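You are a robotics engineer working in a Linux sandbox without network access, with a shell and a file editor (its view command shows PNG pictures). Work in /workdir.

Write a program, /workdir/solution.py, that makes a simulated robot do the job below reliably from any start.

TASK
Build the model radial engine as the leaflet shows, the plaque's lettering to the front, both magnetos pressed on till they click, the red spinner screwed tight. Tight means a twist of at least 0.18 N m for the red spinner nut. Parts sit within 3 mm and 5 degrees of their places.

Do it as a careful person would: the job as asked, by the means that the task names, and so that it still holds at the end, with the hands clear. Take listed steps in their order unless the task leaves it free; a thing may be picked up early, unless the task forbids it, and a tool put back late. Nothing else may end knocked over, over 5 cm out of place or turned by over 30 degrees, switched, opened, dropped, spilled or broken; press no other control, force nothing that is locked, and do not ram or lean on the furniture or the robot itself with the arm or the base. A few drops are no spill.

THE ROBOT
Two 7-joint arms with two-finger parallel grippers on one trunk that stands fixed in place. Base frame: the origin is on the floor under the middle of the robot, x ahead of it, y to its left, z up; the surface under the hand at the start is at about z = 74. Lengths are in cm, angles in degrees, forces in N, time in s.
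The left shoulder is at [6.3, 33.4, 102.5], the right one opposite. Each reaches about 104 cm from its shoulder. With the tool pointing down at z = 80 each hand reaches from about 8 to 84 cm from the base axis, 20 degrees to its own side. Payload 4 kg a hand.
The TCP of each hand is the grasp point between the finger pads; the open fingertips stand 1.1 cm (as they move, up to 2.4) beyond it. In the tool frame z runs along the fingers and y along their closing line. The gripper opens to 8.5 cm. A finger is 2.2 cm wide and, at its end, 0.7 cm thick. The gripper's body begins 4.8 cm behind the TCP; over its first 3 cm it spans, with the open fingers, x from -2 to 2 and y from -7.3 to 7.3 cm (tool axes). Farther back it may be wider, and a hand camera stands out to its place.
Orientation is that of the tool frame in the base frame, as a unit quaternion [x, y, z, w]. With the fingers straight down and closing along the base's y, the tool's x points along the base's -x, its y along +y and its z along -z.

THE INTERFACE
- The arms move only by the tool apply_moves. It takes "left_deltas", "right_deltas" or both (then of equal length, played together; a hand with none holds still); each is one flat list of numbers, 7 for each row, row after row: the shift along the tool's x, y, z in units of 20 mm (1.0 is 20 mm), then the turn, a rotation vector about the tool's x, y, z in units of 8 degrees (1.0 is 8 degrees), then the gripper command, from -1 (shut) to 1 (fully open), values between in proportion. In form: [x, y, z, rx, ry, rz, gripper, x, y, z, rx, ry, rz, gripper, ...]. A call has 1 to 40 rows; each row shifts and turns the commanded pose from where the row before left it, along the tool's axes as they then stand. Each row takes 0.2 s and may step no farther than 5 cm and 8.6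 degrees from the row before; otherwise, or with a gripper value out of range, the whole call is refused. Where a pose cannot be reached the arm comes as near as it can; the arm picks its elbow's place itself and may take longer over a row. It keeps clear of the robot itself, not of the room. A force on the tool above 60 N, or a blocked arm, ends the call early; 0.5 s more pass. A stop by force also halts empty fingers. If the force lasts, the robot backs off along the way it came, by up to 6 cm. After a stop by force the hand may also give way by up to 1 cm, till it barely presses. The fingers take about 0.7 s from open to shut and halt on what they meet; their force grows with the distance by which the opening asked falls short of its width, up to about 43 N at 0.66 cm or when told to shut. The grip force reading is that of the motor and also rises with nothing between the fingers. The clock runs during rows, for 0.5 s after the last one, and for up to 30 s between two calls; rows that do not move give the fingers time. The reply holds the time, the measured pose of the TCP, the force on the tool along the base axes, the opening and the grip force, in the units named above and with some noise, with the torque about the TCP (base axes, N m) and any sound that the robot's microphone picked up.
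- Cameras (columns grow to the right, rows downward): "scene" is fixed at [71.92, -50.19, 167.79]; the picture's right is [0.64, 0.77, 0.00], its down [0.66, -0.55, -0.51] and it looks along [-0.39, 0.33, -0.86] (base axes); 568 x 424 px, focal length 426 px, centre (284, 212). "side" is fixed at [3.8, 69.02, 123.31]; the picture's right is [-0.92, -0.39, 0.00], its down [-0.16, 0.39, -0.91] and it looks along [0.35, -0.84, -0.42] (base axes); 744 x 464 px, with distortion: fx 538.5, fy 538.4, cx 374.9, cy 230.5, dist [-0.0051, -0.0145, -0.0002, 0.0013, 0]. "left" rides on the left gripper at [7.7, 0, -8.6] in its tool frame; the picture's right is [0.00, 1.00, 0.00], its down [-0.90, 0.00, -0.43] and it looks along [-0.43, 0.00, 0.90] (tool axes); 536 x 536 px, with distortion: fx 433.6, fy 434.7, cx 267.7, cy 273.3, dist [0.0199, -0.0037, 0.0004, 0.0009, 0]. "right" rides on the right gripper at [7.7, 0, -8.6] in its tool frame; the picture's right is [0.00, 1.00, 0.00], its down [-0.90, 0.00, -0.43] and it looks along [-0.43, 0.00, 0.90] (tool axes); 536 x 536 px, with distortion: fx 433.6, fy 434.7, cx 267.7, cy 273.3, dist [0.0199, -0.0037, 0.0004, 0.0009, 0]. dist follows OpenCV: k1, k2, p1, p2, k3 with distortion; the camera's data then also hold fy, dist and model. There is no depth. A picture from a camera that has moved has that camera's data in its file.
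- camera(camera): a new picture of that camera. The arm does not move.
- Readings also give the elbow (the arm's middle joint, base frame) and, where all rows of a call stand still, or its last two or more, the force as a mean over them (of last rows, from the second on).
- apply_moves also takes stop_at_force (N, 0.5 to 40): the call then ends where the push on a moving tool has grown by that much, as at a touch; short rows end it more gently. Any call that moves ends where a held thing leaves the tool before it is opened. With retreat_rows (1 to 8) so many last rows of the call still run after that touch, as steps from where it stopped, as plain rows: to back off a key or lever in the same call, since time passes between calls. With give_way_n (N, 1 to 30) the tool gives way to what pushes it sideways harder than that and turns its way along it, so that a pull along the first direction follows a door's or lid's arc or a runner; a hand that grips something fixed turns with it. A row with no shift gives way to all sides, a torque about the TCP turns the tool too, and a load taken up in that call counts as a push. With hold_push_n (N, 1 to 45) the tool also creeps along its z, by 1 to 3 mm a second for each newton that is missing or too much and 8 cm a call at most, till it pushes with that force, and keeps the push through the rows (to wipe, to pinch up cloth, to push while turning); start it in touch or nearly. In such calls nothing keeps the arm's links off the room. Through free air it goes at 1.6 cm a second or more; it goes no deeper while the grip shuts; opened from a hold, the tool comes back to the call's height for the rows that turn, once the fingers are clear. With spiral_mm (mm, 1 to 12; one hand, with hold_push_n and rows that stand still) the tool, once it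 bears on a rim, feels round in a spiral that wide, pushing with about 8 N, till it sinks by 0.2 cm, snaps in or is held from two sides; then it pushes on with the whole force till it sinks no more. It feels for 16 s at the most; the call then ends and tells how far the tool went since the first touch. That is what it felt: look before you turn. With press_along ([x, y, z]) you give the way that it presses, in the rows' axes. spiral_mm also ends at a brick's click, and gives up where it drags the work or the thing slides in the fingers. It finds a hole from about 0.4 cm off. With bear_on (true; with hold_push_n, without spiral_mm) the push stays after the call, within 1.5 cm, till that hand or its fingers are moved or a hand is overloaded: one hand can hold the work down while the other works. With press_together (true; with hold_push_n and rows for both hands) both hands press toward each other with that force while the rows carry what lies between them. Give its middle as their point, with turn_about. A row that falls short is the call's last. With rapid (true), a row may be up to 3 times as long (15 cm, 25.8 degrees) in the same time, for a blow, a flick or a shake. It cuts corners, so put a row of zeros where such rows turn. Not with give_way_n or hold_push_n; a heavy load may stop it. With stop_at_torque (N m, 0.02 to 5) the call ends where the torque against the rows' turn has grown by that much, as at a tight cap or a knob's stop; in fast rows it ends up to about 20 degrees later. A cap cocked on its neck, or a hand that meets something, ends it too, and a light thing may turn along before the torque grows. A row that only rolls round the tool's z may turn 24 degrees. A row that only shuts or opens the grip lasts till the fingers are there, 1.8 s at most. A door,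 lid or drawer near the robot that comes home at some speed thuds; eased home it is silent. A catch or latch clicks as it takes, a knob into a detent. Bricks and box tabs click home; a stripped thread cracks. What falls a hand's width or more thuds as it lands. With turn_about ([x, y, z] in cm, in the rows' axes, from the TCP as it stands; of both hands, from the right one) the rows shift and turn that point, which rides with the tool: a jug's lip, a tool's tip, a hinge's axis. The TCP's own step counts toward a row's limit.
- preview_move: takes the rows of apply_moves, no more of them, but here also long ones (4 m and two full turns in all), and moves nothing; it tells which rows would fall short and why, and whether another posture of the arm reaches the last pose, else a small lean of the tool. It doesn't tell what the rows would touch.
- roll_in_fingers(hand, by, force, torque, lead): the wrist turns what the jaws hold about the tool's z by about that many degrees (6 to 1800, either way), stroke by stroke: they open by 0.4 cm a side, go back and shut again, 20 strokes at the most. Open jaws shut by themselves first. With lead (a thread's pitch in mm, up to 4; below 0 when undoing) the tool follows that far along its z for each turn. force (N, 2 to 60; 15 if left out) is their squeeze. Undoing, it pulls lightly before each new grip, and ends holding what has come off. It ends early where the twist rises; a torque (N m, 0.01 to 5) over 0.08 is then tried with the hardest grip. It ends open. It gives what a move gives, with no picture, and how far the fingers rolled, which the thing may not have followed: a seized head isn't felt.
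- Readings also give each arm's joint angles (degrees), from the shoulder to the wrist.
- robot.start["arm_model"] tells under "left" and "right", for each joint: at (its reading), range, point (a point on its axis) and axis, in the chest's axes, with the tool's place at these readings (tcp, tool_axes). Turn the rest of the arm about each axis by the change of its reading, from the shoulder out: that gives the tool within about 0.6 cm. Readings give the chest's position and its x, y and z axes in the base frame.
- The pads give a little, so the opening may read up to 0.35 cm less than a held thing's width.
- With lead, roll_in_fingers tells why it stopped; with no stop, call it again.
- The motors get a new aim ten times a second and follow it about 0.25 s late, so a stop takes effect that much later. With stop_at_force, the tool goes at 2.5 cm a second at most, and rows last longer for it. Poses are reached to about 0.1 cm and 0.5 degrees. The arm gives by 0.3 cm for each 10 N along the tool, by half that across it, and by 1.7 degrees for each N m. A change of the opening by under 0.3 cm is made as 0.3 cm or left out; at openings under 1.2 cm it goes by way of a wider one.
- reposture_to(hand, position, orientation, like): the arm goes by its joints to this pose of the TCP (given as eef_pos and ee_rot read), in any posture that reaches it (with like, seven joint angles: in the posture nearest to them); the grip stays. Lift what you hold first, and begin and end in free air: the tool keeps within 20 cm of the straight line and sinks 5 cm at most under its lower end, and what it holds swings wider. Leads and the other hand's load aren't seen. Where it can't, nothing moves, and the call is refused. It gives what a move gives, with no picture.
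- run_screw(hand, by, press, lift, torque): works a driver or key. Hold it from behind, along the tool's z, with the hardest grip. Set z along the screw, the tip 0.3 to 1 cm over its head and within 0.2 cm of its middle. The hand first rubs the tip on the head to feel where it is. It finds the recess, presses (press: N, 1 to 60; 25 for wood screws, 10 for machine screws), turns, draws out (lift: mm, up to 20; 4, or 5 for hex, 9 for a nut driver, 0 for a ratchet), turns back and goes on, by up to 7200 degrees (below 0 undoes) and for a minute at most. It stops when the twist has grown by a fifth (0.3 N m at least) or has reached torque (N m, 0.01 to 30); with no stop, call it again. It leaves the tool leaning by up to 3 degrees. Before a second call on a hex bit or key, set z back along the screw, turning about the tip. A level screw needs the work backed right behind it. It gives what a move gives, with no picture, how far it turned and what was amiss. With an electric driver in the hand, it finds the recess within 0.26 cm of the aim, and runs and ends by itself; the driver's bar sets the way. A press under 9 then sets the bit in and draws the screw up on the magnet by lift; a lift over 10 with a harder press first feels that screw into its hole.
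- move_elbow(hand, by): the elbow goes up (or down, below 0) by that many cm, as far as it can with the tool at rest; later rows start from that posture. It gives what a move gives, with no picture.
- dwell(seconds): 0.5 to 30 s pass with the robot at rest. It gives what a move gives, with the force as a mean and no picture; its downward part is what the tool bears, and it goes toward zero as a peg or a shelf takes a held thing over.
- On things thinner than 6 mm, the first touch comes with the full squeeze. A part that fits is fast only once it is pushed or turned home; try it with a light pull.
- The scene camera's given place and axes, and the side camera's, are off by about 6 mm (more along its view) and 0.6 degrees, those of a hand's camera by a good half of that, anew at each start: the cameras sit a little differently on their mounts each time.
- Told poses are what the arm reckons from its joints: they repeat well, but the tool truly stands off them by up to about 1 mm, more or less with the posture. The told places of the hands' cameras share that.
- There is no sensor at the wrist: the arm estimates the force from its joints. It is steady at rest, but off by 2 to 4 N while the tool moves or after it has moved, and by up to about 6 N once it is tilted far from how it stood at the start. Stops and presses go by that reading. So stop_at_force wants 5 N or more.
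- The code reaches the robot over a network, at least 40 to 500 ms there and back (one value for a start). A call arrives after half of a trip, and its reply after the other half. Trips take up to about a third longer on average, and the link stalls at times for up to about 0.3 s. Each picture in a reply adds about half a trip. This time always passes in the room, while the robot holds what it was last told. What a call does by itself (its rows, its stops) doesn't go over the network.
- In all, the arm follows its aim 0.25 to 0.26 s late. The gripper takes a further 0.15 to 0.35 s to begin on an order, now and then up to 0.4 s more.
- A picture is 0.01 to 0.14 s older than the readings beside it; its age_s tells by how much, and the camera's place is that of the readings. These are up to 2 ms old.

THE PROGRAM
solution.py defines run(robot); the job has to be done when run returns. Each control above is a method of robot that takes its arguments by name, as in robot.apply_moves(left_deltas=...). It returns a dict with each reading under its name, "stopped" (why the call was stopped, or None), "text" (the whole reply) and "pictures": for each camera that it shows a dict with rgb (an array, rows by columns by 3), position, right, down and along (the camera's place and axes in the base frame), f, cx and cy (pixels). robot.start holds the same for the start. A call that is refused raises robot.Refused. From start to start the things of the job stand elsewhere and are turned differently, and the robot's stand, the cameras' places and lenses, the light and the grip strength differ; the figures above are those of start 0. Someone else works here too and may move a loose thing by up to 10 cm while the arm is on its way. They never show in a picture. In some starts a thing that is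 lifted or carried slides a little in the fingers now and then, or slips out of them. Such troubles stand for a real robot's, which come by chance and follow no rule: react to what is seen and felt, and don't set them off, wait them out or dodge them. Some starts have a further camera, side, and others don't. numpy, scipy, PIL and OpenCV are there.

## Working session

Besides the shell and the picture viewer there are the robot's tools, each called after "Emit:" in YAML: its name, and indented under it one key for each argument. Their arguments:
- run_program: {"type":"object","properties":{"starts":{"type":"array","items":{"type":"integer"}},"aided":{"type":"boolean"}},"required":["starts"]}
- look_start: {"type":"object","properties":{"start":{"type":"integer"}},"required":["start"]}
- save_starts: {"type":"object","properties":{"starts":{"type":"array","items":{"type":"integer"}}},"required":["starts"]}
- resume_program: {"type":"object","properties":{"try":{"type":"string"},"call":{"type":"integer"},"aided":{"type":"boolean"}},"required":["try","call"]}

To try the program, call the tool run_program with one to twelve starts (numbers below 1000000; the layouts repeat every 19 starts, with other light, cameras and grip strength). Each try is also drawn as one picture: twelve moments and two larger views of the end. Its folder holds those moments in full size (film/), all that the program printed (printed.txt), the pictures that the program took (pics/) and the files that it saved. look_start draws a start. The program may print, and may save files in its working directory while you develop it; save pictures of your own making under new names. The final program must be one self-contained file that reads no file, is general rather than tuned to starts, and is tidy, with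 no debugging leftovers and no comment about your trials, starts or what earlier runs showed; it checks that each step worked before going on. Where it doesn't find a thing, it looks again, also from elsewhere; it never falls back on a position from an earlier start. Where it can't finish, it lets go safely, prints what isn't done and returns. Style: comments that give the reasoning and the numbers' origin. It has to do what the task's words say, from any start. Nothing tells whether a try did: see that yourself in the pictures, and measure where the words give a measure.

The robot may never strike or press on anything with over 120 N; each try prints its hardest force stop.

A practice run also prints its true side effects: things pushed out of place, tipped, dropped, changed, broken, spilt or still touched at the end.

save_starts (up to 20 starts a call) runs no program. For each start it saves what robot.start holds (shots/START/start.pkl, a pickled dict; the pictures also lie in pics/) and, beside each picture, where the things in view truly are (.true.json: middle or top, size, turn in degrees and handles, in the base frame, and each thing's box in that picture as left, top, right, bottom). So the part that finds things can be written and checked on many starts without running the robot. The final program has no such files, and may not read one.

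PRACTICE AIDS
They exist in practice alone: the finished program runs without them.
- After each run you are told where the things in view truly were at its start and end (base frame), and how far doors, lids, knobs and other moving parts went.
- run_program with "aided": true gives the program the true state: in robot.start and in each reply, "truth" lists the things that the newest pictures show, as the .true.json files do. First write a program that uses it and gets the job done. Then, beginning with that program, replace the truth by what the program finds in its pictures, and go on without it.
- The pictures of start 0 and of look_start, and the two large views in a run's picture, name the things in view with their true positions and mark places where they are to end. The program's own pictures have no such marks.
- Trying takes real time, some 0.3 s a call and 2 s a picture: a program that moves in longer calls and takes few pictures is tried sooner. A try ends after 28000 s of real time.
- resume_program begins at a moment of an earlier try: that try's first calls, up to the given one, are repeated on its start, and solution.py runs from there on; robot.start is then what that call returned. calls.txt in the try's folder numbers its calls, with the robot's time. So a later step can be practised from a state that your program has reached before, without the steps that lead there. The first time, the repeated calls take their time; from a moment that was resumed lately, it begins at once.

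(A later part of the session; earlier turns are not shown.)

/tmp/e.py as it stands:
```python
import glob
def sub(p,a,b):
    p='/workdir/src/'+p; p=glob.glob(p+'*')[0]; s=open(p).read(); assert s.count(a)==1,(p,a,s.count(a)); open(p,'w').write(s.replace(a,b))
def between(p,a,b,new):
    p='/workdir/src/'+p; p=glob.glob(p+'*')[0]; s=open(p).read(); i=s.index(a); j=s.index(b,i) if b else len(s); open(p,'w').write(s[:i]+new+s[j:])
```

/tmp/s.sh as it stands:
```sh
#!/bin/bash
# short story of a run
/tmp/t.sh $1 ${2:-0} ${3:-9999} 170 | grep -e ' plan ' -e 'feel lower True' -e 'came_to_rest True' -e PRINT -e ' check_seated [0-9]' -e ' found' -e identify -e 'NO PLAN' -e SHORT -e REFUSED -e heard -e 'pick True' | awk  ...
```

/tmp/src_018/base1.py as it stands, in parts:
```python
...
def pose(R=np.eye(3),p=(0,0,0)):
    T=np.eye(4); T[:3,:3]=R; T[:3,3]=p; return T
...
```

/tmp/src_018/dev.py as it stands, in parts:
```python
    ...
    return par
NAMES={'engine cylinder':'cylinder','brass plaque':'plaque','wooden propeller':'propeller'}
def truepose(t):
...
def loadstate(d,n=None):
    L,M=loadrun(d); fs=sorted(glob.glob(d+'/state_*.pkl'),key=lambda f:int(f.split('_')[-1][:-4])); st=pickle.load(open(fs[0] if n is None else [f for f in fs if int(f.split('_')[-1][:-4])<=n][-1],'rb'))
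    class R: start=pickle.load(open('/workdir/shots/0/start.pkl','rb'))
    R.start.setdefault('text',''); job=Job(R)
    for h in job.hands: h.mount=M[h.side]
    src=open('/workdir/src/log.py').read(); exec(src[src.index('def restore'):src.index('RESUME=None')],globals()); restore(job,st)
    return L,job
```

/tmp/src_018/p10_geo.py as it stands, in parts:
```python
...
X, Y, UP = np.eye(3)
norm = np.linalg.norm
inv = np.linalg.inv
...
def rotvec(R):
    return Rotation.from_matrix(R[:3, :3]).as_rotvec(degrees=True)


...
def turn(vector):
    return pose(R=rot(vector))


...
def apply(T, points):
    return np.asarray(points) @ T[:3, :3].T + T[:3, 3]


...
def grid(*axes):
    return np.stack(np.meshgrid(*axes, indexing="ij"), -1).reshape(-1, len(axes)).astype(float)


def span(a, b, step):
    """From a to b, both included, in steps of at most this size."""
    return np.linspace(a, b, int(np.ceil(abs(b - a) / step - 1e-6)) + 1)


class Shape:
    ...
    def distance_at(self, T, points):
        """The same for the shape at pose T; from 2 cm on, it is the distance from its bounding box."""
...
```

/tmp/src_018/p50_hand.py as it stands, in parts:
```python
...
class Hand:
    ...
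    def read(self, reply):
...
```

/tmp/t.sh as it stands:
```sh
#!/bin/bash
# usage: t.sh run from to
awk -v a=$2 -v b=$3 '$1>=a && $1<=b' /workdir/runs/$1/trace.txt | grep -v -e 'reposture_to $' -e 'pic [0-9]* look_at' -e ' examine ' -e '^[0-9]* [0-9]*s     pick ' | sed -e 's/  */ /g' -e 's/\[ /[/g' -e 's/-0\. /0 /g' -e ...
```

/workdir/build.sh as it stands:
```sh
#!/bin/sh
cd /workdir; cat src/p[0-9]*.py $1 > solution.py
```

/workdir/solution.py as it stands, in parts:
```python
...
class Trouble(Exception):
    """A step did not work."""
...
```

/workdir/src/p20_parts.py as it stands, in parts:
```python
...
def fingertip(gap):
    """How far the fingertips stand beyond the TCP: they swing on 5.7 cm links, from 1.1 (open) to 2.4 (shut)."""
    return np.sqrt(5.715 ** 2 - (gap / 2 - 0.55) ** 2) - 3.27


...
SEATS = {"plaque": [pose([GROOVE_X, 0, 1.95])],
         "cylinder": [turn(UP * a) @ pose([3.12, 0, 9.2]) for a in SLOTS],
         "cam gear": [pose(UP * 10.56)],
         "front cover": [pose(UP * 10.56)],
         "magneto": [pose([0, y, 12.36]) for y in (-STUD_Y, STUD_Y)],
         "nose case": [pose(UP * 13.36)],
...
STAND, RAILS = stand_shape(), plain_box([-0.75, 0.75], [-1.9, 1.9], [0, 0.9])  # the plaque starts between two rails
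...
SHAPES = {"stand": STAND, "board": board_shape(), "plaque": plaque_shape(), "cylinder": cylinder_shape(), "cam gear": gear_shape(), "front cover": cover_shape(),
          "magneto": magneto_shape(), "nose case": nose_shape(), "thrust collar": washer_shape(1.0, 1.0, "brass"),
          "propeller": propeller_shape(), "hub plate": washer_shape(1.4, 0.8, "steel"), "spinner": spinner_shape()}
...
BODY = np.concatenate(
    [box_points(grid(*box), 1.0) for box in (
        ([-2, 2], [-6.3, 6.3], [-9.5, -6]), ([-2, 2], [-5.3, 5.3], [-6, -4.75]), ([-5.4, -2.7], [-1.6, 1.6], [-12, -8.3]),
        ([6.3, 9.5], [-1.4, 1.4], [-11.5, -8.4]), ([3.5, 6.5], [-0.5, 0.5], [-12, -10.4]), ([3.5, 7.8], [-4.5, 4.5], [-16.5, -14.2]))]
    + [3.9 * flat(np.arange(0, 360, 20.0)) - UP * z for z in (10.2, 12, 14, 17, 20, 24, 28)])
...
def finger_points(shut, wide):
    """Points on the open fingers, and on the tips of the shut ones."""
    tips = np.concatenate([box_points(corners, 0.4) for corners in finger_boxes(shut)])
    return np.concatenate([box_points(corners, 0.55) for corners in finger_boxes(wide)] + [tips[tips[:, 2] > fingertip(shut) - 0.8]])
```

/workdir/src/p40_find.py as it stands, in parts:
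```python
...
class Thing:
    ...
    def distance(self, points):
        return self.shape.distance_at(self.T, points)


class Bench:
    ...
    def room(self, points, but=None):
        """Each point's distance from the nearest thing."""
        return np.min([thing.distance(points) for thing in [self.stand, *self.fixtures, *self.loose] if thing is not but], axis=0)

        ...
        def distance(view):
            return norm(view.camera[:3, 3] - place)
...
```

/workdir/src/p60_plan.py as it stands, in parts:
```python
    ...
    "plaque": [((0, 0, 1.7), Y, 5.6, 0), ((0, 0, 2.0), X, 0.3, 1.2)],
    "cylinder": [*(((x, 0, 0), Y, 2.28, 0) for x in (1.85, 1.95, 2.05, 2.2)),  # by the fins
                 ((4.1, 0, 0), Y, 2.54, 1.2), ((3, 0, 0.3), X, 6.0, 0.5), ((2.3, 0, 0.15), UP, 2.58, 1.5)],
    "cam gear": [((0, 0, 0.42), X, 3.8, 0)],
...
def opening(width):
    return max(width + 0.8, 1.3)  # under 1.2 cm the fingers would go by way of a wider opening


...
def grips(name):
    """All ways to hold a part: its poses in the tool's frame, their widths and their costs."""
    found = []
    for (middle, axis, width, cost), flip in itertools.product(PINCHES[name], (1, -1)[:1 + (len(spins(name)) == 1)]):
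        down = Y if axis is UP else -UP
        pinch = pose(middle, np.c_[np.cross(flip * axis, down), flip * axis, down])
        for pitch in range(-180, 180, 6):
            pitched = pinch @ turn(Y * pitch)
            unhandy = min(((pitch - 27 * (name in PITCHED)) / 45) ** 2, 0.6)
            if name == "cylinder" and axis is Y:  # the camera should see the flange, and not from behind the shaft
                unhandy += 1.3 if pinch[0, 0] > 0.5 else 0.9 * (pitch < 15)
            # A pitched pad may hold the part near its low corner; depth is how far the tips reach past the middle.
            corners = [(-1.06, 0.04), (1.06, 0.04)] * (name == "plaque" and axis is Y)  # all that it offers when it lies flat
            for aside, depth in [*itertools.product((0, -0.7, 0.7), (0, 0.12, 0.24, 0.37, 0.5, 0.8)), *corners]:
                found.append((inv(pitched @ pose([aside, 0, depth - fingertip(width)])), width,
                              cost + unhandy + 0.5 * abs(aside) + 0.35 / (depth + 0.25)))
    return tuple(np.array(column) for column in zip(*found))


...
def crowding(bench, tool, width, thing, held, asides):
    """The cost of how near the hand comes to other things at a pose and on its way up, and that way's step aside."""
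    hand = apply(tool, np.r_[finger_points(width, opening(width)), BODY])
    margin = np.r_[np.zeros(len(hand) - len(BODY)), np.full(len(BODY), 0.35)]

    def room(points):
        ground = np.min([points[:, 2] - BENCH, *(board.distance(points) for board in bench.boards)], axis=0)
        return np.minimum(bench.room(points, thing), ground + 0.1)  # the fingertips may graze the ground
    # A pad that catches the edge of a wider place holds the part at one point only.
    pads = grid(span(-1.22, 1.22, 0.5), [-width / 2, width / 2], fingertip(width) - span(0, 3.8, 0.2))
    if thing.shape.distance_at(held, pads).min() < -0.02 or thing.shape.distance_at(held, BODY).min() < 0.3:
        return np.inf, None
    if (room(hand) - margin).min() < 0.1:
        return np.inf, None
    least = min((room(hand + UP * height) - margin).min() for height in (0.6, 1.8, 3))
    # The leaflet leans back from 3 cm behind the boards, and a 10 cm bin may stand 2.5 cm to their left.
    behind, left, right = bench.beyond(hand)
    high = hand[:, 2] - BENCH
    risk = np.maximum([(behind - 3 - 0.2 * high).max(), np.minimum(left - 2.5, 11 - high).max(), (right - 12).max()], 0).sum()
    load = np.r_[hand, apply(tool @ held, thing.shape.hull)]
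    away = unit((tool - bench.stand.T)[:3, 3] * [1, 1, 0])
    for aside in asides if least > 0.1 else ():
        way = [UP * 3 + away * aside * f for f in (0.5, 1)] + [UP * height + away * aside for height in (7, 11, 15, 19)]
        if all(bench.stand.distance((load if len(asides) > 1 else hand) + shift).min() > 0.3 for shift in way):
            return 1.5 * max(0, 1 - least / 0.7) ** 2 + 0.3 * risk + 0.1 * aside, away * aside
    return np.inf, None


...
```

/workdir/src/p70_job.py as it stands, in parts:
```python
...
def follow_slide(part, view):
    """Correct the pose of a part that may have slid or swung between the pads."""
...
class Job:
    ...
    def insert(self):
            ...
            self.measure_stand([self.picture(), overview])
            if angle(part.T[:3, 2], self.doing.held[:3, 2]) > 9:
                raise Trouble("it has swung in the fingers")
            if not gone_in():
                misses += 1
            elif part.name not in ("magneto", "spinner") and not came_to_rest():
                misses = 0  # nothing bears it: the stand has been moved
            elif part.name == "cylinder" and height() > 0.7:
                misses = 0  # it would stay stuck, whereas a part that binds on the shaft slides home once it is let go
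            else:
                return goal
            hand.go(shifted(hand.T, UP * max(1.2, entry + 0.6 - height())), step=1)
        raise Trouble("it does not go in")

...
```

```bash
cd /workdir; cat > /tmp/a.py <<'E'
exec(open('/workdir/src/dev.py').read())
S=SHAPES['cylinder']; w=2.28
for seat in (SEATS['cylinder'][0],SEATS['cylinder'][2]):
  for pitch in (0,12,15,18,24):
    o=[]
    for x in (1.95,2.1):
      for depth in (.37,.5,.65):
        pinch=pose((x,0,0),np.c_[np.cross(Y,-UP),Y,-UP]); tool=pinch@turn(Y*pitch)@pose([0,0,depth-fingertip(w)]); held=inv(tool)
        pads = grid(span(-1.22, 1.22, 0.5), [-w / 2, w / 2], fingertip(w) - span(0, 3.8, 0.2))
        F=apply(seat@tool,finger_points(w,opening(w))); B=apply(seat@tool,BODY)
        o.append('%s f%.2f b%.2f g%.2f'%('ok' if S.distance_at(held,pads).min()>-.02 else 'XX',STAND.distance(F).min(),STAND.distance(B).min(),F[:,2].min()-9.2+1.26))
    print(pitch,' | '.join(o))
E
OMP_NUM_THREADS=1 python3 /tmp/a.py
```

```text
0 ok f0.29 b0.92 g0.89 | ok f0.29 b0.92 g0.76 | ok f0.29 b0.92 g0.61 | ok f0.44 b0.78 g0.89 | ok f0.44 b0.78 g0.76 | ok f0.44 b0.78 g0.61
12 ok f0.24 b0.89 g0.67 | ok f0.21 b0.86 g0.54 | ok f0.18 b0.72 g0.40 | ok f0.39 b0.99 g0.67 | ok f0.36 b0.87 g0.54 | XX f0.33 b0.72 g0.40
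15 ok f0.23 b1.23 g0.62 | ok f0.20 b1.10 g0.49 | ok f0.16 b0.96 g0.35 | XX f0.38 b1.23 g0.62 | XX f0.35 b1.10 g0.49 | XX f0.31 b0.96 g0.35
18 ok f0.23 b1.43 g0.57 | ok f0.19 b1.30 g0.44 | ok f0.14 b1.24 g0.30 | XX f0.38 b1.47 g0.57 | XX f0.34 b1.43 g0.44 | XX f0.29 b1.38 g0.30
24 XX f0.23 b2.05 g0.47 | XX f0.18 b1.94 g0.36 | XX f0.12 b1.80 g0.22 | XX f0.38 b2.05 g0.47 | XX f0.33 b1.96 g0.36 | XX f0.27 b1.90 g0.22
0 ok f0.29 b0.92 g0.89 | ok f0.29 b0.92 g0.76 | ok f0.29 b0.92 g0.61 | ok f0.44 b0.78 g0.89 | ok f0.44 b0.78 g0.76 | ok f0.44 b0.78 g0.61
12 ok f0.24 b0.89 g0.67 | ok f0.21 b0.86 g0.54 | ok f0.18 b0.72 g0.40 | ok f0.39 b0.99 g0.67 | ok f0.36 b0.87 g0.54 | XX f0.33 b0.72 g0.40
15 ok f0.23 b1.23 g0.62 | ok f0.20 b1.10 g0.49 | ok f0.16 b0.96 g0.35 | XX f0.38 b1.23 g0.62 | XX f0.35 b1.10 g0.49 | XX f0.31 b0.96 g0.35
18 ok f0.23 b1.43 g0.57 | ok f0.19 b1.30 g0.44 | ok f0.14 b1.24 g0.30 | XX f0.38 b1.47 g0.57 | XX f0.34 b1.43 g0.44 | XX f0.29 b1.38 g0.30
24 XX f0.23 b2.05 g0.47 | XX f0.18 b1.94 g0.36 | XX f0.12 b1.80 g0.22 | XX f0.38 b2.05 g0.47 | XX f0.33 b1.96 g0.36 | XX f0.27 b1.90 g0.22
```

```bash
cd /workdir; python3 - <<'E'
exec(open('/tmp/e.py').read())
sub('p60',"""[*(((x, 0, 0), Y, 2.28, 0) for x in (1.85, 1.95, 2.05, 2.2)),  # by the fins
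                 ((4.1, 0, 0), Y, 2.54, 1.2), ((3, 0, 0.3), X, 6.0, 0.5), ((2.3, 0, 0.15), UP, 2.58, 1.5)],""",
"""[((1.97, 0, 0), Y, 2.28, 0), ((2.1, 0, 0), Y, 2.28, 0), ((4.1, 0, 0), Y, 2.54, 1.2),  # fins, fins, head
                 ((3, 0, 0.3), X, 6.0, 0.5), ((2.3, 0, 0.15), UP, 2.58, 1.5)],""")
sub('p60',"0.9 * (pitch < 15)","0.9 * (pitch < 10)")
sub('p60',"""(0, 0.12, 0.24, 0.37, 0.5, 0.8)), *corners]:
                found.append((inv(pitched @ pose([aside, 0, depth - fingertip(width)])), width,
                              cost + unhandy + 0.5 * abs(aside) + 0.35 / (depth + 0.25)))
""","""(0, 0.12, 0.24, 0.37, 0.5, 0.65, 0.8)), *corners]:
                held = inv(pitched @ pose([aside, 0, depth - fingertip(width)]))
                if SHAPES[name].distance_at(held, pads).min() > -0.02:  # on the edge of a wider place a pad has one point of contact
                    found.append((held, width, cost + unhandy + 0.6 * abs(aside) + 0.8 / (depth + 0.45)))
""")
sub('p60',"""        for pitch in range(-180, 180, 6):
""","""        pads = grid(span(-1.22, 1.22, 0.5), [-width / 2, width / 2], fingertip(width) - span(0, 3.8, 0.2))
        for pitch in range(-180, 180, 6):
""")
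between('p60',"    # A pad that catches the edge","    least = min(","""    if (room(hand) - margin).min() < 0.1 or thing.shape.distance_at(held, BODY).min() < 0.3:
        return np.inf, None
""")
E
export OMP_NUM_THREADS=1; time (python3 /tmp/p2.py 018_start43 018_start45 > /tmp/o1 2>&1 & python3 /tmp/p2.py 018_start46 018_start44 > /tmp/o2 2>&1; wait); cat /tmp/o1 /tmp/o2 | sed 's/ w[0-9.]*//g'
```

```text
018_start43 pla l c1.0 d0.8 -6>-6; cyl l c1.8 d0.8 11>12; cyl l c2.3 d0.8 12>11; cyl l c2.4 d0.6 0>0 e8:h3+6; cyl l c1.6 d0.8 12>11; [relay 93>0 l c6.7 d0.2 -47>47]; cyl l c1.8 d0.8 12>12; [relay 102>0 l c7.2 d0.1 55>-47 e2:h1+16]; cyl l c2.5 d0.6 0>0; [relay 177>89 l c4.4 d0.4 -40>48 e0:h1+13]; [relay 89>0 l c3.8 d0.6 -47>42]; cyl l c2.7 d0.6 0>0; cam r c2.9 d0.1 28>30; fro r c1.8 d0.5 30>29; mag r c1.4 d0.8 0>0; mag r c1.8 d0.4 -7>-5; nos r c1.5 d0.4 0>0; thr l c2.7 d0.2 14>-29 e9:h3+8; pro r c1.5 d0.7 6>6; hub r c1.6 d0.4 -2>0 e5:h1+12; spi r c1.6 d0.4 1>0
018_start45 pla l c1.4 d0.8 -6>6; cyl l c1.6 d0.8 12>11; cyl l c1.7 d0.8 12>11; cyl r c1.8 d0.8 11>12; cyl l c2.1 d0.8 12>11 e9:h3+9; cyl l c2.3 d0.8 12>12; [relay 0>0 l c1.6 d0.8 17>18]; cyl r c2.1 d0.8 12>12 e9:h3+9; [relay 94>0 l c6.0 d0.4 -40>53 e4:h1+14]; cyl r c2.4 d0.8 12>11 e9:h3+9; cam r c2.4 d0.1 29>30; fro r c1.4 d0.5 30>29; mag r c1.2 d0.5 -11>-11; mag r c1.2 d0.5 -11>-12; nos r c1.1 d0.4 0>0; thr r c1.3 d0.4 0>-5 e5:h3+13; pro r c6.5 d-0.0 -38>-36; hub r c1.2 d0.4 -1>-5; spi r c1.2 d0.4 1>0
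018_start46 pla l c1.0 d0.8 0>0; cyl l c3.1 d0.8 0>0; cyl l c1.5 d0.8 11>11 SLOW15; cyl l c2.7 d0.4 18>17 e6:h3+5 SLOW16; cyl l c1.7 d0.8 12>12 SLOW15; cyl l c2.1 d0.8 12>11; cyl l c2.3 d0.8 8>12; [relay 0>0 l c3.8 d0.2 17>17 aside e9:h3+9]; cyl l c2.4 d0.8 12>11; cam r c2.5 d0.1 29>30; fro r c1.5 d0.5 29>29; mag r c1.2 d0.5 -12>-11; mag r c1.3 d0.5 -12>-12; nos r c1.2 d0.4 0>0; thr r c1.7 d0.2 -9>-11 e8:h3+9; pro r c3.4 d0.2 -21>-17; hub r c2.1 d0.1 -12>-11 e5:h1+13; spi r c1.7 d0.2 -1>0
018_start44 pla l c1.0 d0.8 0>0; cyl l c2.3 d0.8 12>11; cyl r c5.2 d0.2 35>36 aside SLOW14; cyl l c1.5 d0.8 12>11; cyl l c1.8 d0.8 9>12 e7:h3+12; cyl l c3.5 d0.8 8>12; cyl r c2.0 d0.8 -7>11 e3:h1+14; cyl l c5.2 d0.8 -25>-6; cam r c2.4 d0.1 25>30; fro r c1.4 d0.5 30>30; mag r c1.2 d0.5 -12>-11; mag r c1.3 d0.5 -12>-12; nos r c1.1 d0.4 -1>0; thr r c3.3 d0.2 15>-41 e4:h1+15; pro r c1.0 d0.7 1>0; hub r c1.5 d0.2 -6>-5 e5:NONE; spi r c1.2 d0.4 0>0
real	2m10.582s
user	3m31.937s
sys	0m0.298s
```

```bash
cd /workdir; cat > /tmp/a.py <<'E'
exec(open('/workdir/src/dev.py').read())
items=[]
for run in sorted(glob.glob('/workdir/runs/018_start4[46]')):
    L,job=loadstate(run)
    for i,l in enumerate(L):
        if l['carried'] and l['carried'][0]!='plaque' and l['tag'].startswith('overview') and not L[i-1]['carried']: items.append((l['carried'][0],l['view'],np.array(l['carried'][1])))
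for name,v,T in items[:3]+items[8:]:
    o=[]
    for pert in (T,T@pose(UP*.3),T@pose(UP*.6),pose(UP*1.8)@turn(Y*10)@pose(-UP*1.8)@T):
        t0=time.time(); p=Thing(name,pert); follow_slide(p,v); D=inv(T)@p.T; o.append('%5.2f %5.2f %4.1f'%(*D[[0,2],3],norm(rotvec(D))))
    print('%-13s'%name,' | '.join(o),'%.1fs'%(time.time()-t0))
E
time OMP_NUM_THREADS=1 python3 /tmp/a.py
```

```text
cylinder       0.00 -0.05  0.0 |  0.01 -0.02  0.0 |  0.03 -0.01  0.0 |  0.03 -0.34 10.0 0.4s
cylinder       0.04  0.02  0.0 | -0.01  0.14  0.0 | -0.03  0.24  0.0 |  0.07 -0.04  0.8 0.4s
cylinder      -0.00 -0.04  0.0 | -0.01  0.01  0.0 | -0.03 -0.01  0.0 |  0.05 -0.10  0.4 0.4s
cylinder       0.01  0.01  0.0 | -0.01  0.05  0.0 | -0.02  0.05  0.0 |  0.07 -0.01  1.1 0.3s
cylinder       0.01  0.01  0.0 | -0.01  0.17  0.0 | -0.02  0.06  0.0 |  0.10  0.02  1.0 0.3s
cylinder       0.06  0.03  0.0 | -0.01  0.17  0.0 | -0.02  0.36  0.0 |  0.06 -0.02  1.4 0.4s
cylinder       0.04  0.04  0.0 | -0.01  0.10  0.0 | -0.02  0.14  0.0 |  0.05  0.31 10.0 0.4s
cylinder       0.02  0.02  0.0 | -0.01  0.04  0.0 | -0.02  0.10  0.0 |  0.04  0.24 10.0 0.4s
cylinder       0.03  0.03  0.0 | -0.01  0.07  0.0 | -0.02  0.11  0.0 |  0.00  0.28 10.0 0.4s
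cylinder       0.05  0.05  0.0 | -0.01  0.17  0.0 | -0.02  0.16  0.0 |  0.06  0.36 10.0 0.4s
cam gear       0.01  0.01  0.0 |  0.01  0.18  0.0 |  0.01  0.32  0.0 |  0.00 -0.05  0.3 0.2s
front cover    0.01 -0.07  0.0 |  0.01  0.12  0.0 |  0.01  0.23  0.0 |  0.00 -0.11  0.3 0.2s
magneto        0.00  0.02  2.3 |  0.01  0.09  0.0 | -0.00  0.60  0.0 |  0.01  0.05  0.7 0.1s
magneto        0.00  0.01  0.0 |  0.00  0.08  0.0 |  0.00  0.05  0.0 |  0.00  0.03  0.2 0.1s
nose case      0.00  0.01  0.0 |  0.00  0.06  0.0 | -0.00  0.07  0.0 |  0.00 -0.03  2.4 0.1s
thrust collar  0.00  0.02  0.0 |  0.00  0.07  0.0 |  0.00  0.06  0.0 |  0.01  0.05  6.8 0.1s
propeller      0.00  0.03  0.0 |  0.01  0.08  0.0 |  0.02  0.07  0.0 |  0.02  0.05  1.2 0.2s
hub plate      0.01 -0.00  0.0 |  0.01 -0.03  0.0 |  0.01  0.04  0.0 |  0.01  0.04  4.0 0.1s
spinner        0.01  0.04  0.0 |  0.01  0.13  0.0 |  0.01  0.16  0.0 | -0.00 -0.04  5.4 0.1s
real	0m23.566s
user	0m22.915s
sys	0m0.343s
```

```bash
cd /workdir; python3 - <<'E'
exec(open('/tmp/e.py').read())
sub('p70',"""                misses = 0  # it would stay stuck, whereas a part that binds on the shaft slides home once it is let go
""","""                raise Trouble("it binds in its slot")  # whereas a part that binds on the shaft slides home once it is let go
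""")
E
./build.sh src/log.py; python3 -c "import ast;ast.parse(open('solution.py').read())"; python3 -m pyflakes solution.py 2>/dev/null | head; cp -r src /tmp/src_019
```

```text
(no output)
```

Emit:
run_program:
  starts: [48,49,50,51,52,53,54,55,56,60,64,66]

```text
start 48: the simulator could not run this start; take another

start 49: the simulator could not run this start; take another

start 50: the simulator could not run this start; take another

start 51: the simulator could not run this start; take another

start 52: the program ran to its end; ended at 2169 s after 695 calls; force stops 0; side effects: none; picture: runs/019_start52/film.png
truly, at the start (base frame, cm): engine stand middle [63.3, 0.7, 83.9], turned 93.0 degrees; engine cylinder middle [44.9, 23.5, 76.3], turned -108.0 degrees; engine cylinder middle [52.3, 13.2, 75.3], turned 2.0 degrees; engine cylinder middle [59.8, 24.5, 76.3], turned -22.0 degrees; engine cylinder middle [46.4, 32.3, 76.3], turned -97.0 degrees; engine cylinder middle [56.0, 36.8, 76.3], turned 80.0 degrees; engine cylinder middle [65.0, 31.9, 76.3], turned 14.0 degrees; engine cylinder middle [63.3, 17.7, 76.3], turned -137.0 degrees; brass plaque middle [66.0, 24.9, 76.2], turned -90.0 degrees; cam gear middle [65.6, -22.2, 75.6], turned -33.0 degrees; front cover middle [63.5, -13.2, 76.3], turned -18.0 degrees; nose case middle [63.3, -30.8, 76.0], turned -90.0 degrees; thrust collar middle [45.7, -30.6, 75.4], turned 115.0 degrees; wooden propeller middle [71.3, -22.0, 75.6], turned -90.0 degrees; hub plate middle [44.2, -11.0, 75.0], turned -100.0 degrees; magneto middle [55.6, -13.5, 76.0], turned -90.0 degrees
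truly, at the end (base frame, cm): engine stand middle [63.3, 0.7, 83.9], turned 93.0 degrees; engine cylinder middle [61.9, 6.6, 83.3], turned 81.0 degrees; engine cylinder middle [62.7, -5.2, 83.3], turned -74.0 degrees; engine cylinder middle [66.2, 3.6, 83.3], turned 29.0 degrees; engine cylinder middle [56.9, 5.1, 83.3], turned 132.0 degrees; engine cylinder middle [54.9, 0.2, 83.3], turned -177.0 degrees; engine cylinder middle [57.5, -4.4, 83.3], turned -125.0 degrees; engine cylinder middle [66.5, -1.7, 83.3], turned -22.0 degrees; brass plaque middle [70.9, 1.2, 77.3], turned 93.0 degrees; cam gear middle [60.9, 0.6, 85.3], turned 152.0 degrees; front cover middle [60.9, 0.6, 86.0], turned -86.0 degrees; nose case middle [61.0, 0.6, 88.5], turned -9.0 degrees; thrust collar middle [60.9, 0.6, 90.1], turned 20.0 degrees; wooden propeller middle [60.9, 0.6, 91.3], turned 99.0 degrees; hub plate middle [60.9, 0.6, 92.4], turned -21.0 degrees; magneto middle [60.8, 3.1, 87.6], turned -42.0 degrees
209 cylinder: it binds in its slot
257 cylinder: it slipped out of the fingers
301 cylinder: it is no longer where it was
693 The engine is built.

start 53: the program ran to its end; ended at 2022 s after 572 calls; force stops 0; side effects: none; picture: runs/019_start53/film.png
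truly, at the start (base frame, cm): engine stand middle [49.3, 3.8, 83.9], turned 42.0 degrees; engine cylinder middle [36.9, 35.0, 76.3], turned -114.0 degrees; engine cylinder middle [29.4, 36.0, 76.1], turned 180.0 degrees; engine cylinder middle [28.8, 12.7, 75.6], turned 150.0 degrees; engine cylinder middle [44.4, 38.4, 76.3], turned 118.0 degrees; engine cylinder middle [30.3, 24.9, 76.3], turned -150.0 degrees; engine cylinder middle [46.5, 20.0, 76.3], turned -60.0 degrees; engine cylinder middle [51.9, 32.9, 76.3], turned -15.0 degrees; brass plaque middle [52.6, 24.5, 76.2], turned -90.0 degrees; cam gear middle [48.3, -23.5, 75.6], turned -90.0 degrees; front cover middle [48.3, -14.5, 76.3], turned -90.0 degrees; nose case middle [48.3, -30.8, 76.0], turned -90.0 degrees; thrust collar middle [40.2, -35.6, 75.0], turned 145.0 degrees; wooden propeller middle [56.3, -22.0, 75.6], turned -90.0 degrees; hub plate middle [30.2, -33.1, 75.3], turned -17.0 degrees; magneto middle [40.6, -13.5, 76.0], turned -90.0 degrees
truly, at the end (base frame, cm): engine stand middle [49.3, 3.8, 83.9], turned 42.0 degrees; engine cylinder middle [53.0, 8.5, 83.3], turned 29.0 degrees; engine cylinder middle [44.2, 0.7, 83.3], turned -125.0 degrees; engine cylinder middle [53.3, 3.3, 83.3], turned -22.0 degrees; engine cylinder middle [41.7, 5.3, 83.3], turned -177.0 degrees; engine cylinder middle [43.7, 10.1, 83.3], turned 132.0 degrees; engine cylinder middle [48.7, 11.6, 83.3], turned 80.0 degrees; engine cylinder middle [49.4, -0.2, 83.3], turned -74.0 degrees; brass plaque middle [54.4, -1.8, 77.3], turned 42.0 degrees; cam gear middle [47.7, 5.6, 85.3], turned 162.0 degrees; front cover middle [47.7, 5.6, 86.0], turned -138.0 degrees; nose case middle [47.7, 5.6,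 88.5], turned -59.0 degrees; thrust collar middle [47.7, 5.6, 90.1], turned -168.0 degrees; wooden propeller middle [47.7, 5.6, 91.3], turned -139.0 degrees; hub plate middle [47.7, 5.6, 92.4], turned 85.0 degrees; magneto middle [49.6, 7.3, 87.6], turned -77.0 degrees
570 The engine is built.

start 54: the program ran to its end; ended at 1588 s after 456 calls; force stops 0; side effects: none; picture: runs/019_start54/film.png
truly, at the start (base frame, cm): engine stand middle [42.2, -10.8, 83.9], turned -81.0 degrees; engine cylinder middle [29.6, 24.6, 76.3], turned -38.0 degrees; engine cylinder middle [28.5, 14.5, 76.3], turned -123.0 degrees; engine cylinder middle [20.3, 4.3, 75.3], turned -96.0 degrees; engine cylinder middle [40.0, 22.1, 76.3], turned -171.0 degrees; engine cylinder middle [41.8, 12.1, 76.3], turned 83.0 degrees; engine cylinder middle [39.4, 3.9, 76.3], turned -79.0 degrees; engine cylinder middle [41.6, 31.7, 75.3], turned -15.0 degrees; brass plaque middle [47.1, 9.7, 76.2], turned -91.0 degrees; cam gear middle [45.0, -37.5, 75.6], turned -80.0 degrees; front cover middle [44.2, -29.2, 76.3], turned -9.0 degrees; nose case middle [46.4, -43.1, 76.0], turned 16.0 degrees; thrust collar middle [37.4, -39.8, 75.4], turned 159.0 degrees; wooden propeller middle [61.4, -42.4, 74.7], turned 96.0 degrees; hub plate middle [29.1, -27.0, 75.3], turned -85.0 degrees; magneto middle [36.3, -29.7, 76.0], turned 54.0 degrees
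truly, at the end (base frame, cm): engine stand middle [42.2, -10.8, 83.9], turned -81.0 degrees; engine cylinder middle [50.5, -9.5, 83.3], turned 9.0 degrees; engine cylinder middle [47.5, -5.2, 83.3], turned 60.0 degrees; engine cylinder middle [38.7, -8.7, 83.3], turned 163.0 degrees; engine cylinder middle [42.3, -4.9, 83.3], turned 112.0 degrees; engine cylinder middle [49.0, -14.5, 83.3], turned -42.0 degrees; engine cylinder middle [41.6, 31.7, 75.3], turned -15.0 degrees; brass plaque middle [34.6, -12.0, 77.3], turned -81.0 degrees; cam gear middle [45.0, -37.5, 75.6], turned -80.0 degrees; front cover middle [44.2, -29.2, 76.3], turned -9.0 degrees; nose case middle [46.4, -43.1, 76.0], turned 16.0 degrees; thrust collar middle [37.4, -39.8, 75.4], turned 159.0 degrees; wooden propeller middle [61.4, -42.4, 74.7], turned 96.0 degrees; hub plate middle [29.1, -27.0, 75.3], turned -85.0 degrees; magneto middle [36.3, -29.7, 76.0], turned 54.0 degrees; magneto middle [36.9, -35.9, 76.0], turned -80.0 degrees
119 cylinder: it slipped out of the fingers
280 cylinder: the hand touched something on its way down
292 cylinder: the hand touched something on its way down
303 cylinder: the hand touched something on its way down
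315 cylinder: the hand touched something on its way down
326 cylinder: the hand touched something on its way down
337 cylinder: the hand touched something on its way down
349 cylinder: the hand touched something on its way down
360 cylinder: the hand touched something on its way down
372 cylinder: the hand touched something on its way down
383 cylinder: the hand touched something on its way down
394 cylinder: the hand touched something on its way down
405 cylinder: the hand touched something on its way down
416 cylinder: the hand touched something on its way down
428 cylinder: the hand touched something on its way down
439 cylinder: the hand touched something on its way down
451 cylinder: the hand touched something on its way down
451 Stopped: the cylinder could not be fitted. Not fitted: 2 cylinder, 1 cam gear, 1 front cover, 2 magneto, 1 nose case, 1 thrust collar, 1 propeller, 1 hub plate, 1 spinner.

start 55: the simulator could not run this start; take another

start 56: the simulator could not run this start; take another

start 60: the simulator could not run this start; take another

start 64: the simulator could not run this start; take another

start 66: the simulator could not run this start; take another
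```

```bash
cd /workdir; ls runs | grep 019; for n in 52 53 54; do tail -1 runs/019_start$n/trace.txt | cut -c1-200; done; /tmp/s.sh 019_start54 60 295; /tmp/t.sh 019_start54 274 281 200
```

```text
019_start48
019_start49
019_start50
019_start51
019_start52
019_start53
019_start54
019_start55
019_start56
019_start60
019_start64
019_start66
695 2169s END real 4264 wait 3335 {'apply_moves': 2215, 'camera': 332, 'reposture_to': 99, 'roll_in_fingers': 688} 187
572 2022s END real 3803 wait 2916 {'apply_moves': 1937, 'camera': 333, 'reposture_to': 87, 'roll_in_fingers': 557} 151
456 1588s END real 2726 wait 1856 {'apply_moves': 1531, 'camera': 256, 'reposture_to': 70} 111
68 found propeller 0.14 0.10 ; front cover 0.77 ; spinner 0.76 ; cylinder 0.53 0.53 0.52 0.50 0.50 0.45 0.41 0.13 ; magn
79 plan plaque [47.12 9.79 76.27] tilt 0 right c1.6 w5.6 lean 5>6 held [-0.18 0 2.87] seat [10.08 0 ]
95 lower  [0.01 0.02 0.12]
96 came_to_rest  [0.01 0.01 0.71]
105 chk 0.59/303 [-0.02 -0.02 -0.07 0.06 -0.13 -0.06]
105 chk 0.59/303 [0. -0.01 -0.08 0.14 -0.61 -0.05]
112 plan cylinder [41.78 12.09 76.32] tilt 0 left c1.8 w2.3 lean 11>11 held [2.05 0 2.05] seat [0.69 -3.04]
119 PRINT cylinder: it slipped out of the fingers
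131 found propeller 0.13 0.00 ; cylinder 0.50
137 plan cylinder [41.69 11.28 76.29] tilt 0 left c1.8 w2.3 lean 12>11 held [2.05 0 2.05] seat [0.69 -3.04]
155 came_to_rest  [-0.01 0.05 0.68]
158 chk 0.43/304 [0 0.02 0 -0.05 0.31 0.07]
164 plan cylinder [39.39 3.91 76.29] tilt 0 right c1.8 w2.3 lean 11>11 held [2.05 0 2.48] seat [-1.95 2.44]
181 came_to_rest  [0.01 0.02 0.73]
184 chk 0.53/325 [-0.01 0.02 0 -0.06 0.24 -0.07]
190 plan cylinder [28.47 14.49 76.32] tilt 0 left c1.9 w2.3 lean 12>11 held [2.05 0 2.05] seat [-1.95 -2.44]
208 came_to_rest  [-0.01 0.01 0.75]
211 chk 0.64/301 [0.01 -0.02 0 -0.04 0.56 0.05]
216 plan cylinder [40.01 22.1 76.28] tilt 0 left c2.9 w2.3 lean 0>0 held [2.1 0 1.76] seat [2.81 -1.35]
234 came_to_rest  [-0.03 0.01 0.76]
237 chk 0.26/55 [0 0 0. 0.05 -0.01 0.05]
244 chk 0.47/867 [-0.01 0.02 0.01 0.08 0.15 -0.05]
244 chk 0.48/864 [-0.02 0.06 0.05 1.25 0.9 -0.18]
249 plan cylinder [29.7 24.63 76.32] tilt 0 left c3.0 w2.3 lean 12>11 held [2.05 0 2.05] seat [-3.12 0 ]
268 came_to_rest  [0.06 0 0.69]
271 chk 0.54/294 [-0.01 0.02 0 -0.11 0.15 -0.03]
276 plan cylinder [41.57 31.67 75.26] tilt 90 left c5.6 w6.0 lean -36>53 held [-0.24 -3. 1.7 ] RELAY cylinder [32.25 7. 
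280 PRINT cylinder: the hand touched something on its way down
288 plan cylinder [41.63 31.71 75.32] tilt 91 left c5.6 w6.0 lean -37>53 held [-0.24 -3. 1.7 ] RELAY cylinder [32.25 7. 
292 PRINT cylinder: the hand touched something on its way down
276 identify 0.52/635 [-0.05 -0.06 -0.02] tilt 90 h 0.00
276 plan cylinder [41.57 31.67 75.26] tilt 90 left c5.6 w6.0 lean -36>53 held [-0.24 -3. 1.7 ] RELAY cylinder [32.25 7. 76.26] tilt 0
280 < stopped in row 3 (left hand): force
280 feel travel True left [-0.1 -0.02 0.94] F [0.8 1.5 -2.2] gap 6.84
280 PRINT cylinder: the hand touched something on its way down
```

View /workdir/runs/019_start54/film.png

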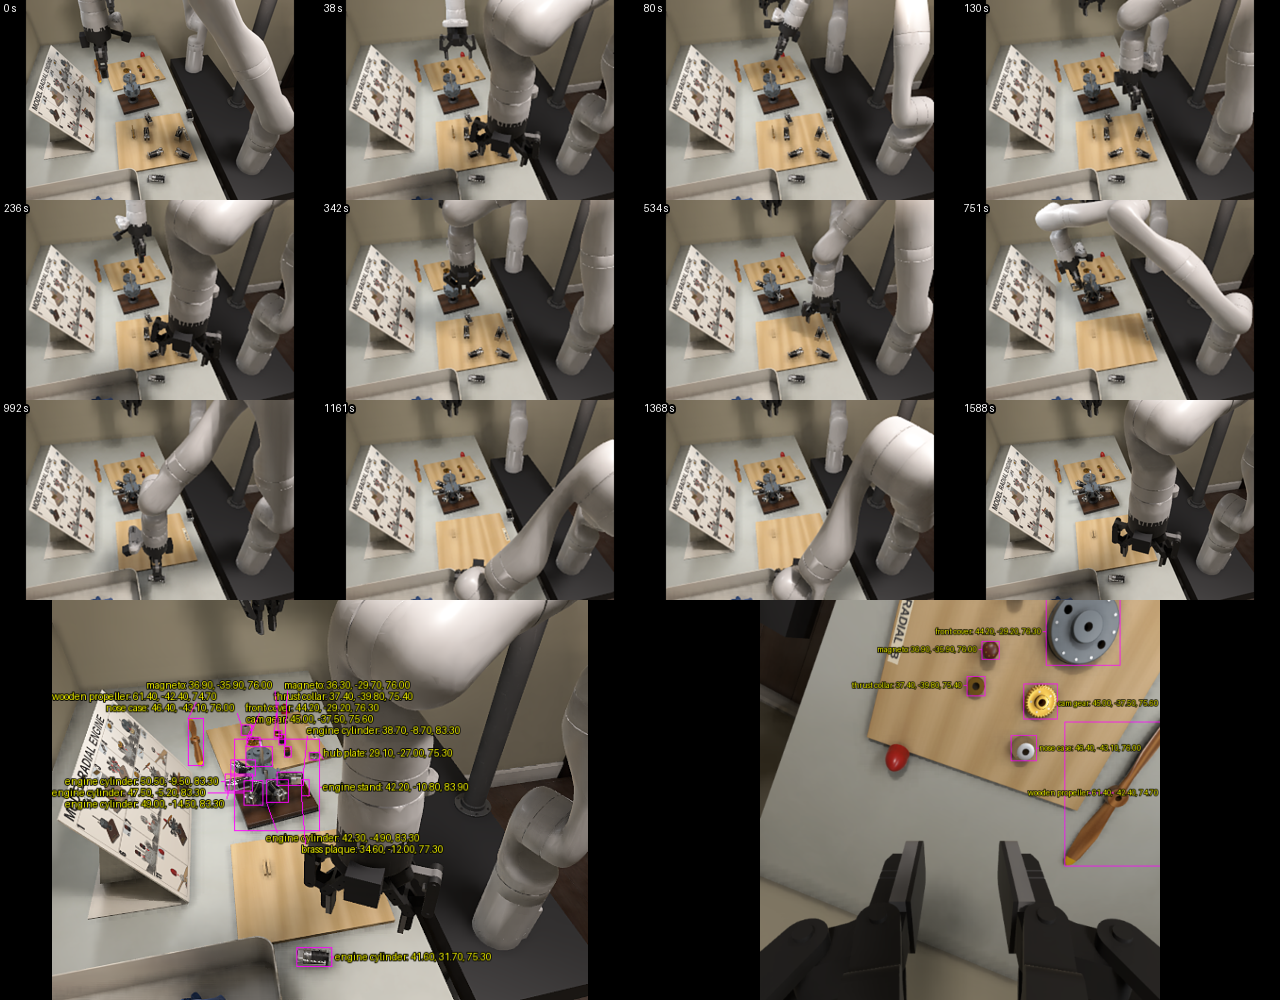

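```bash
cd /workdir; ls; wc -l src/*.py; ls runs | tail -30
```

```text
build.sh
pics
runs
shots
solution.py
src
start0
v
    38 src/base0.py
    55 src/base1.py
    89 src/dev.py
    66 src/exp1.py
    17 src/exp2.py
    69 src/exp3.py
    66 src/exp4.py
    63 src/exp5.py
    56 src/exph.py
   101 src/log.py
   243 src/p10_geo.py
   218 src/p20_parts.py
   209 src/p30_view.py
   254 src/p40_find.py
   166 src/p50_hand.py
   213 src/p60_plan.py
   522 src/p70_job.py
    31 src/util.py
  2476 total
011_start19
012_start38
013_start38
014_start38
015_start38
016_start19
016_start39
016_start40
017_start19
017_start39
017_start40
017_start41
018_start42
018_start43
018_start44
018_start45
018_start46
018_start47
019_start48
019_start49
019_start50
019_start51
019_start52
019_start53
019_start54
019_start55
019_start56
019_start60
019_start64
019_start66
```

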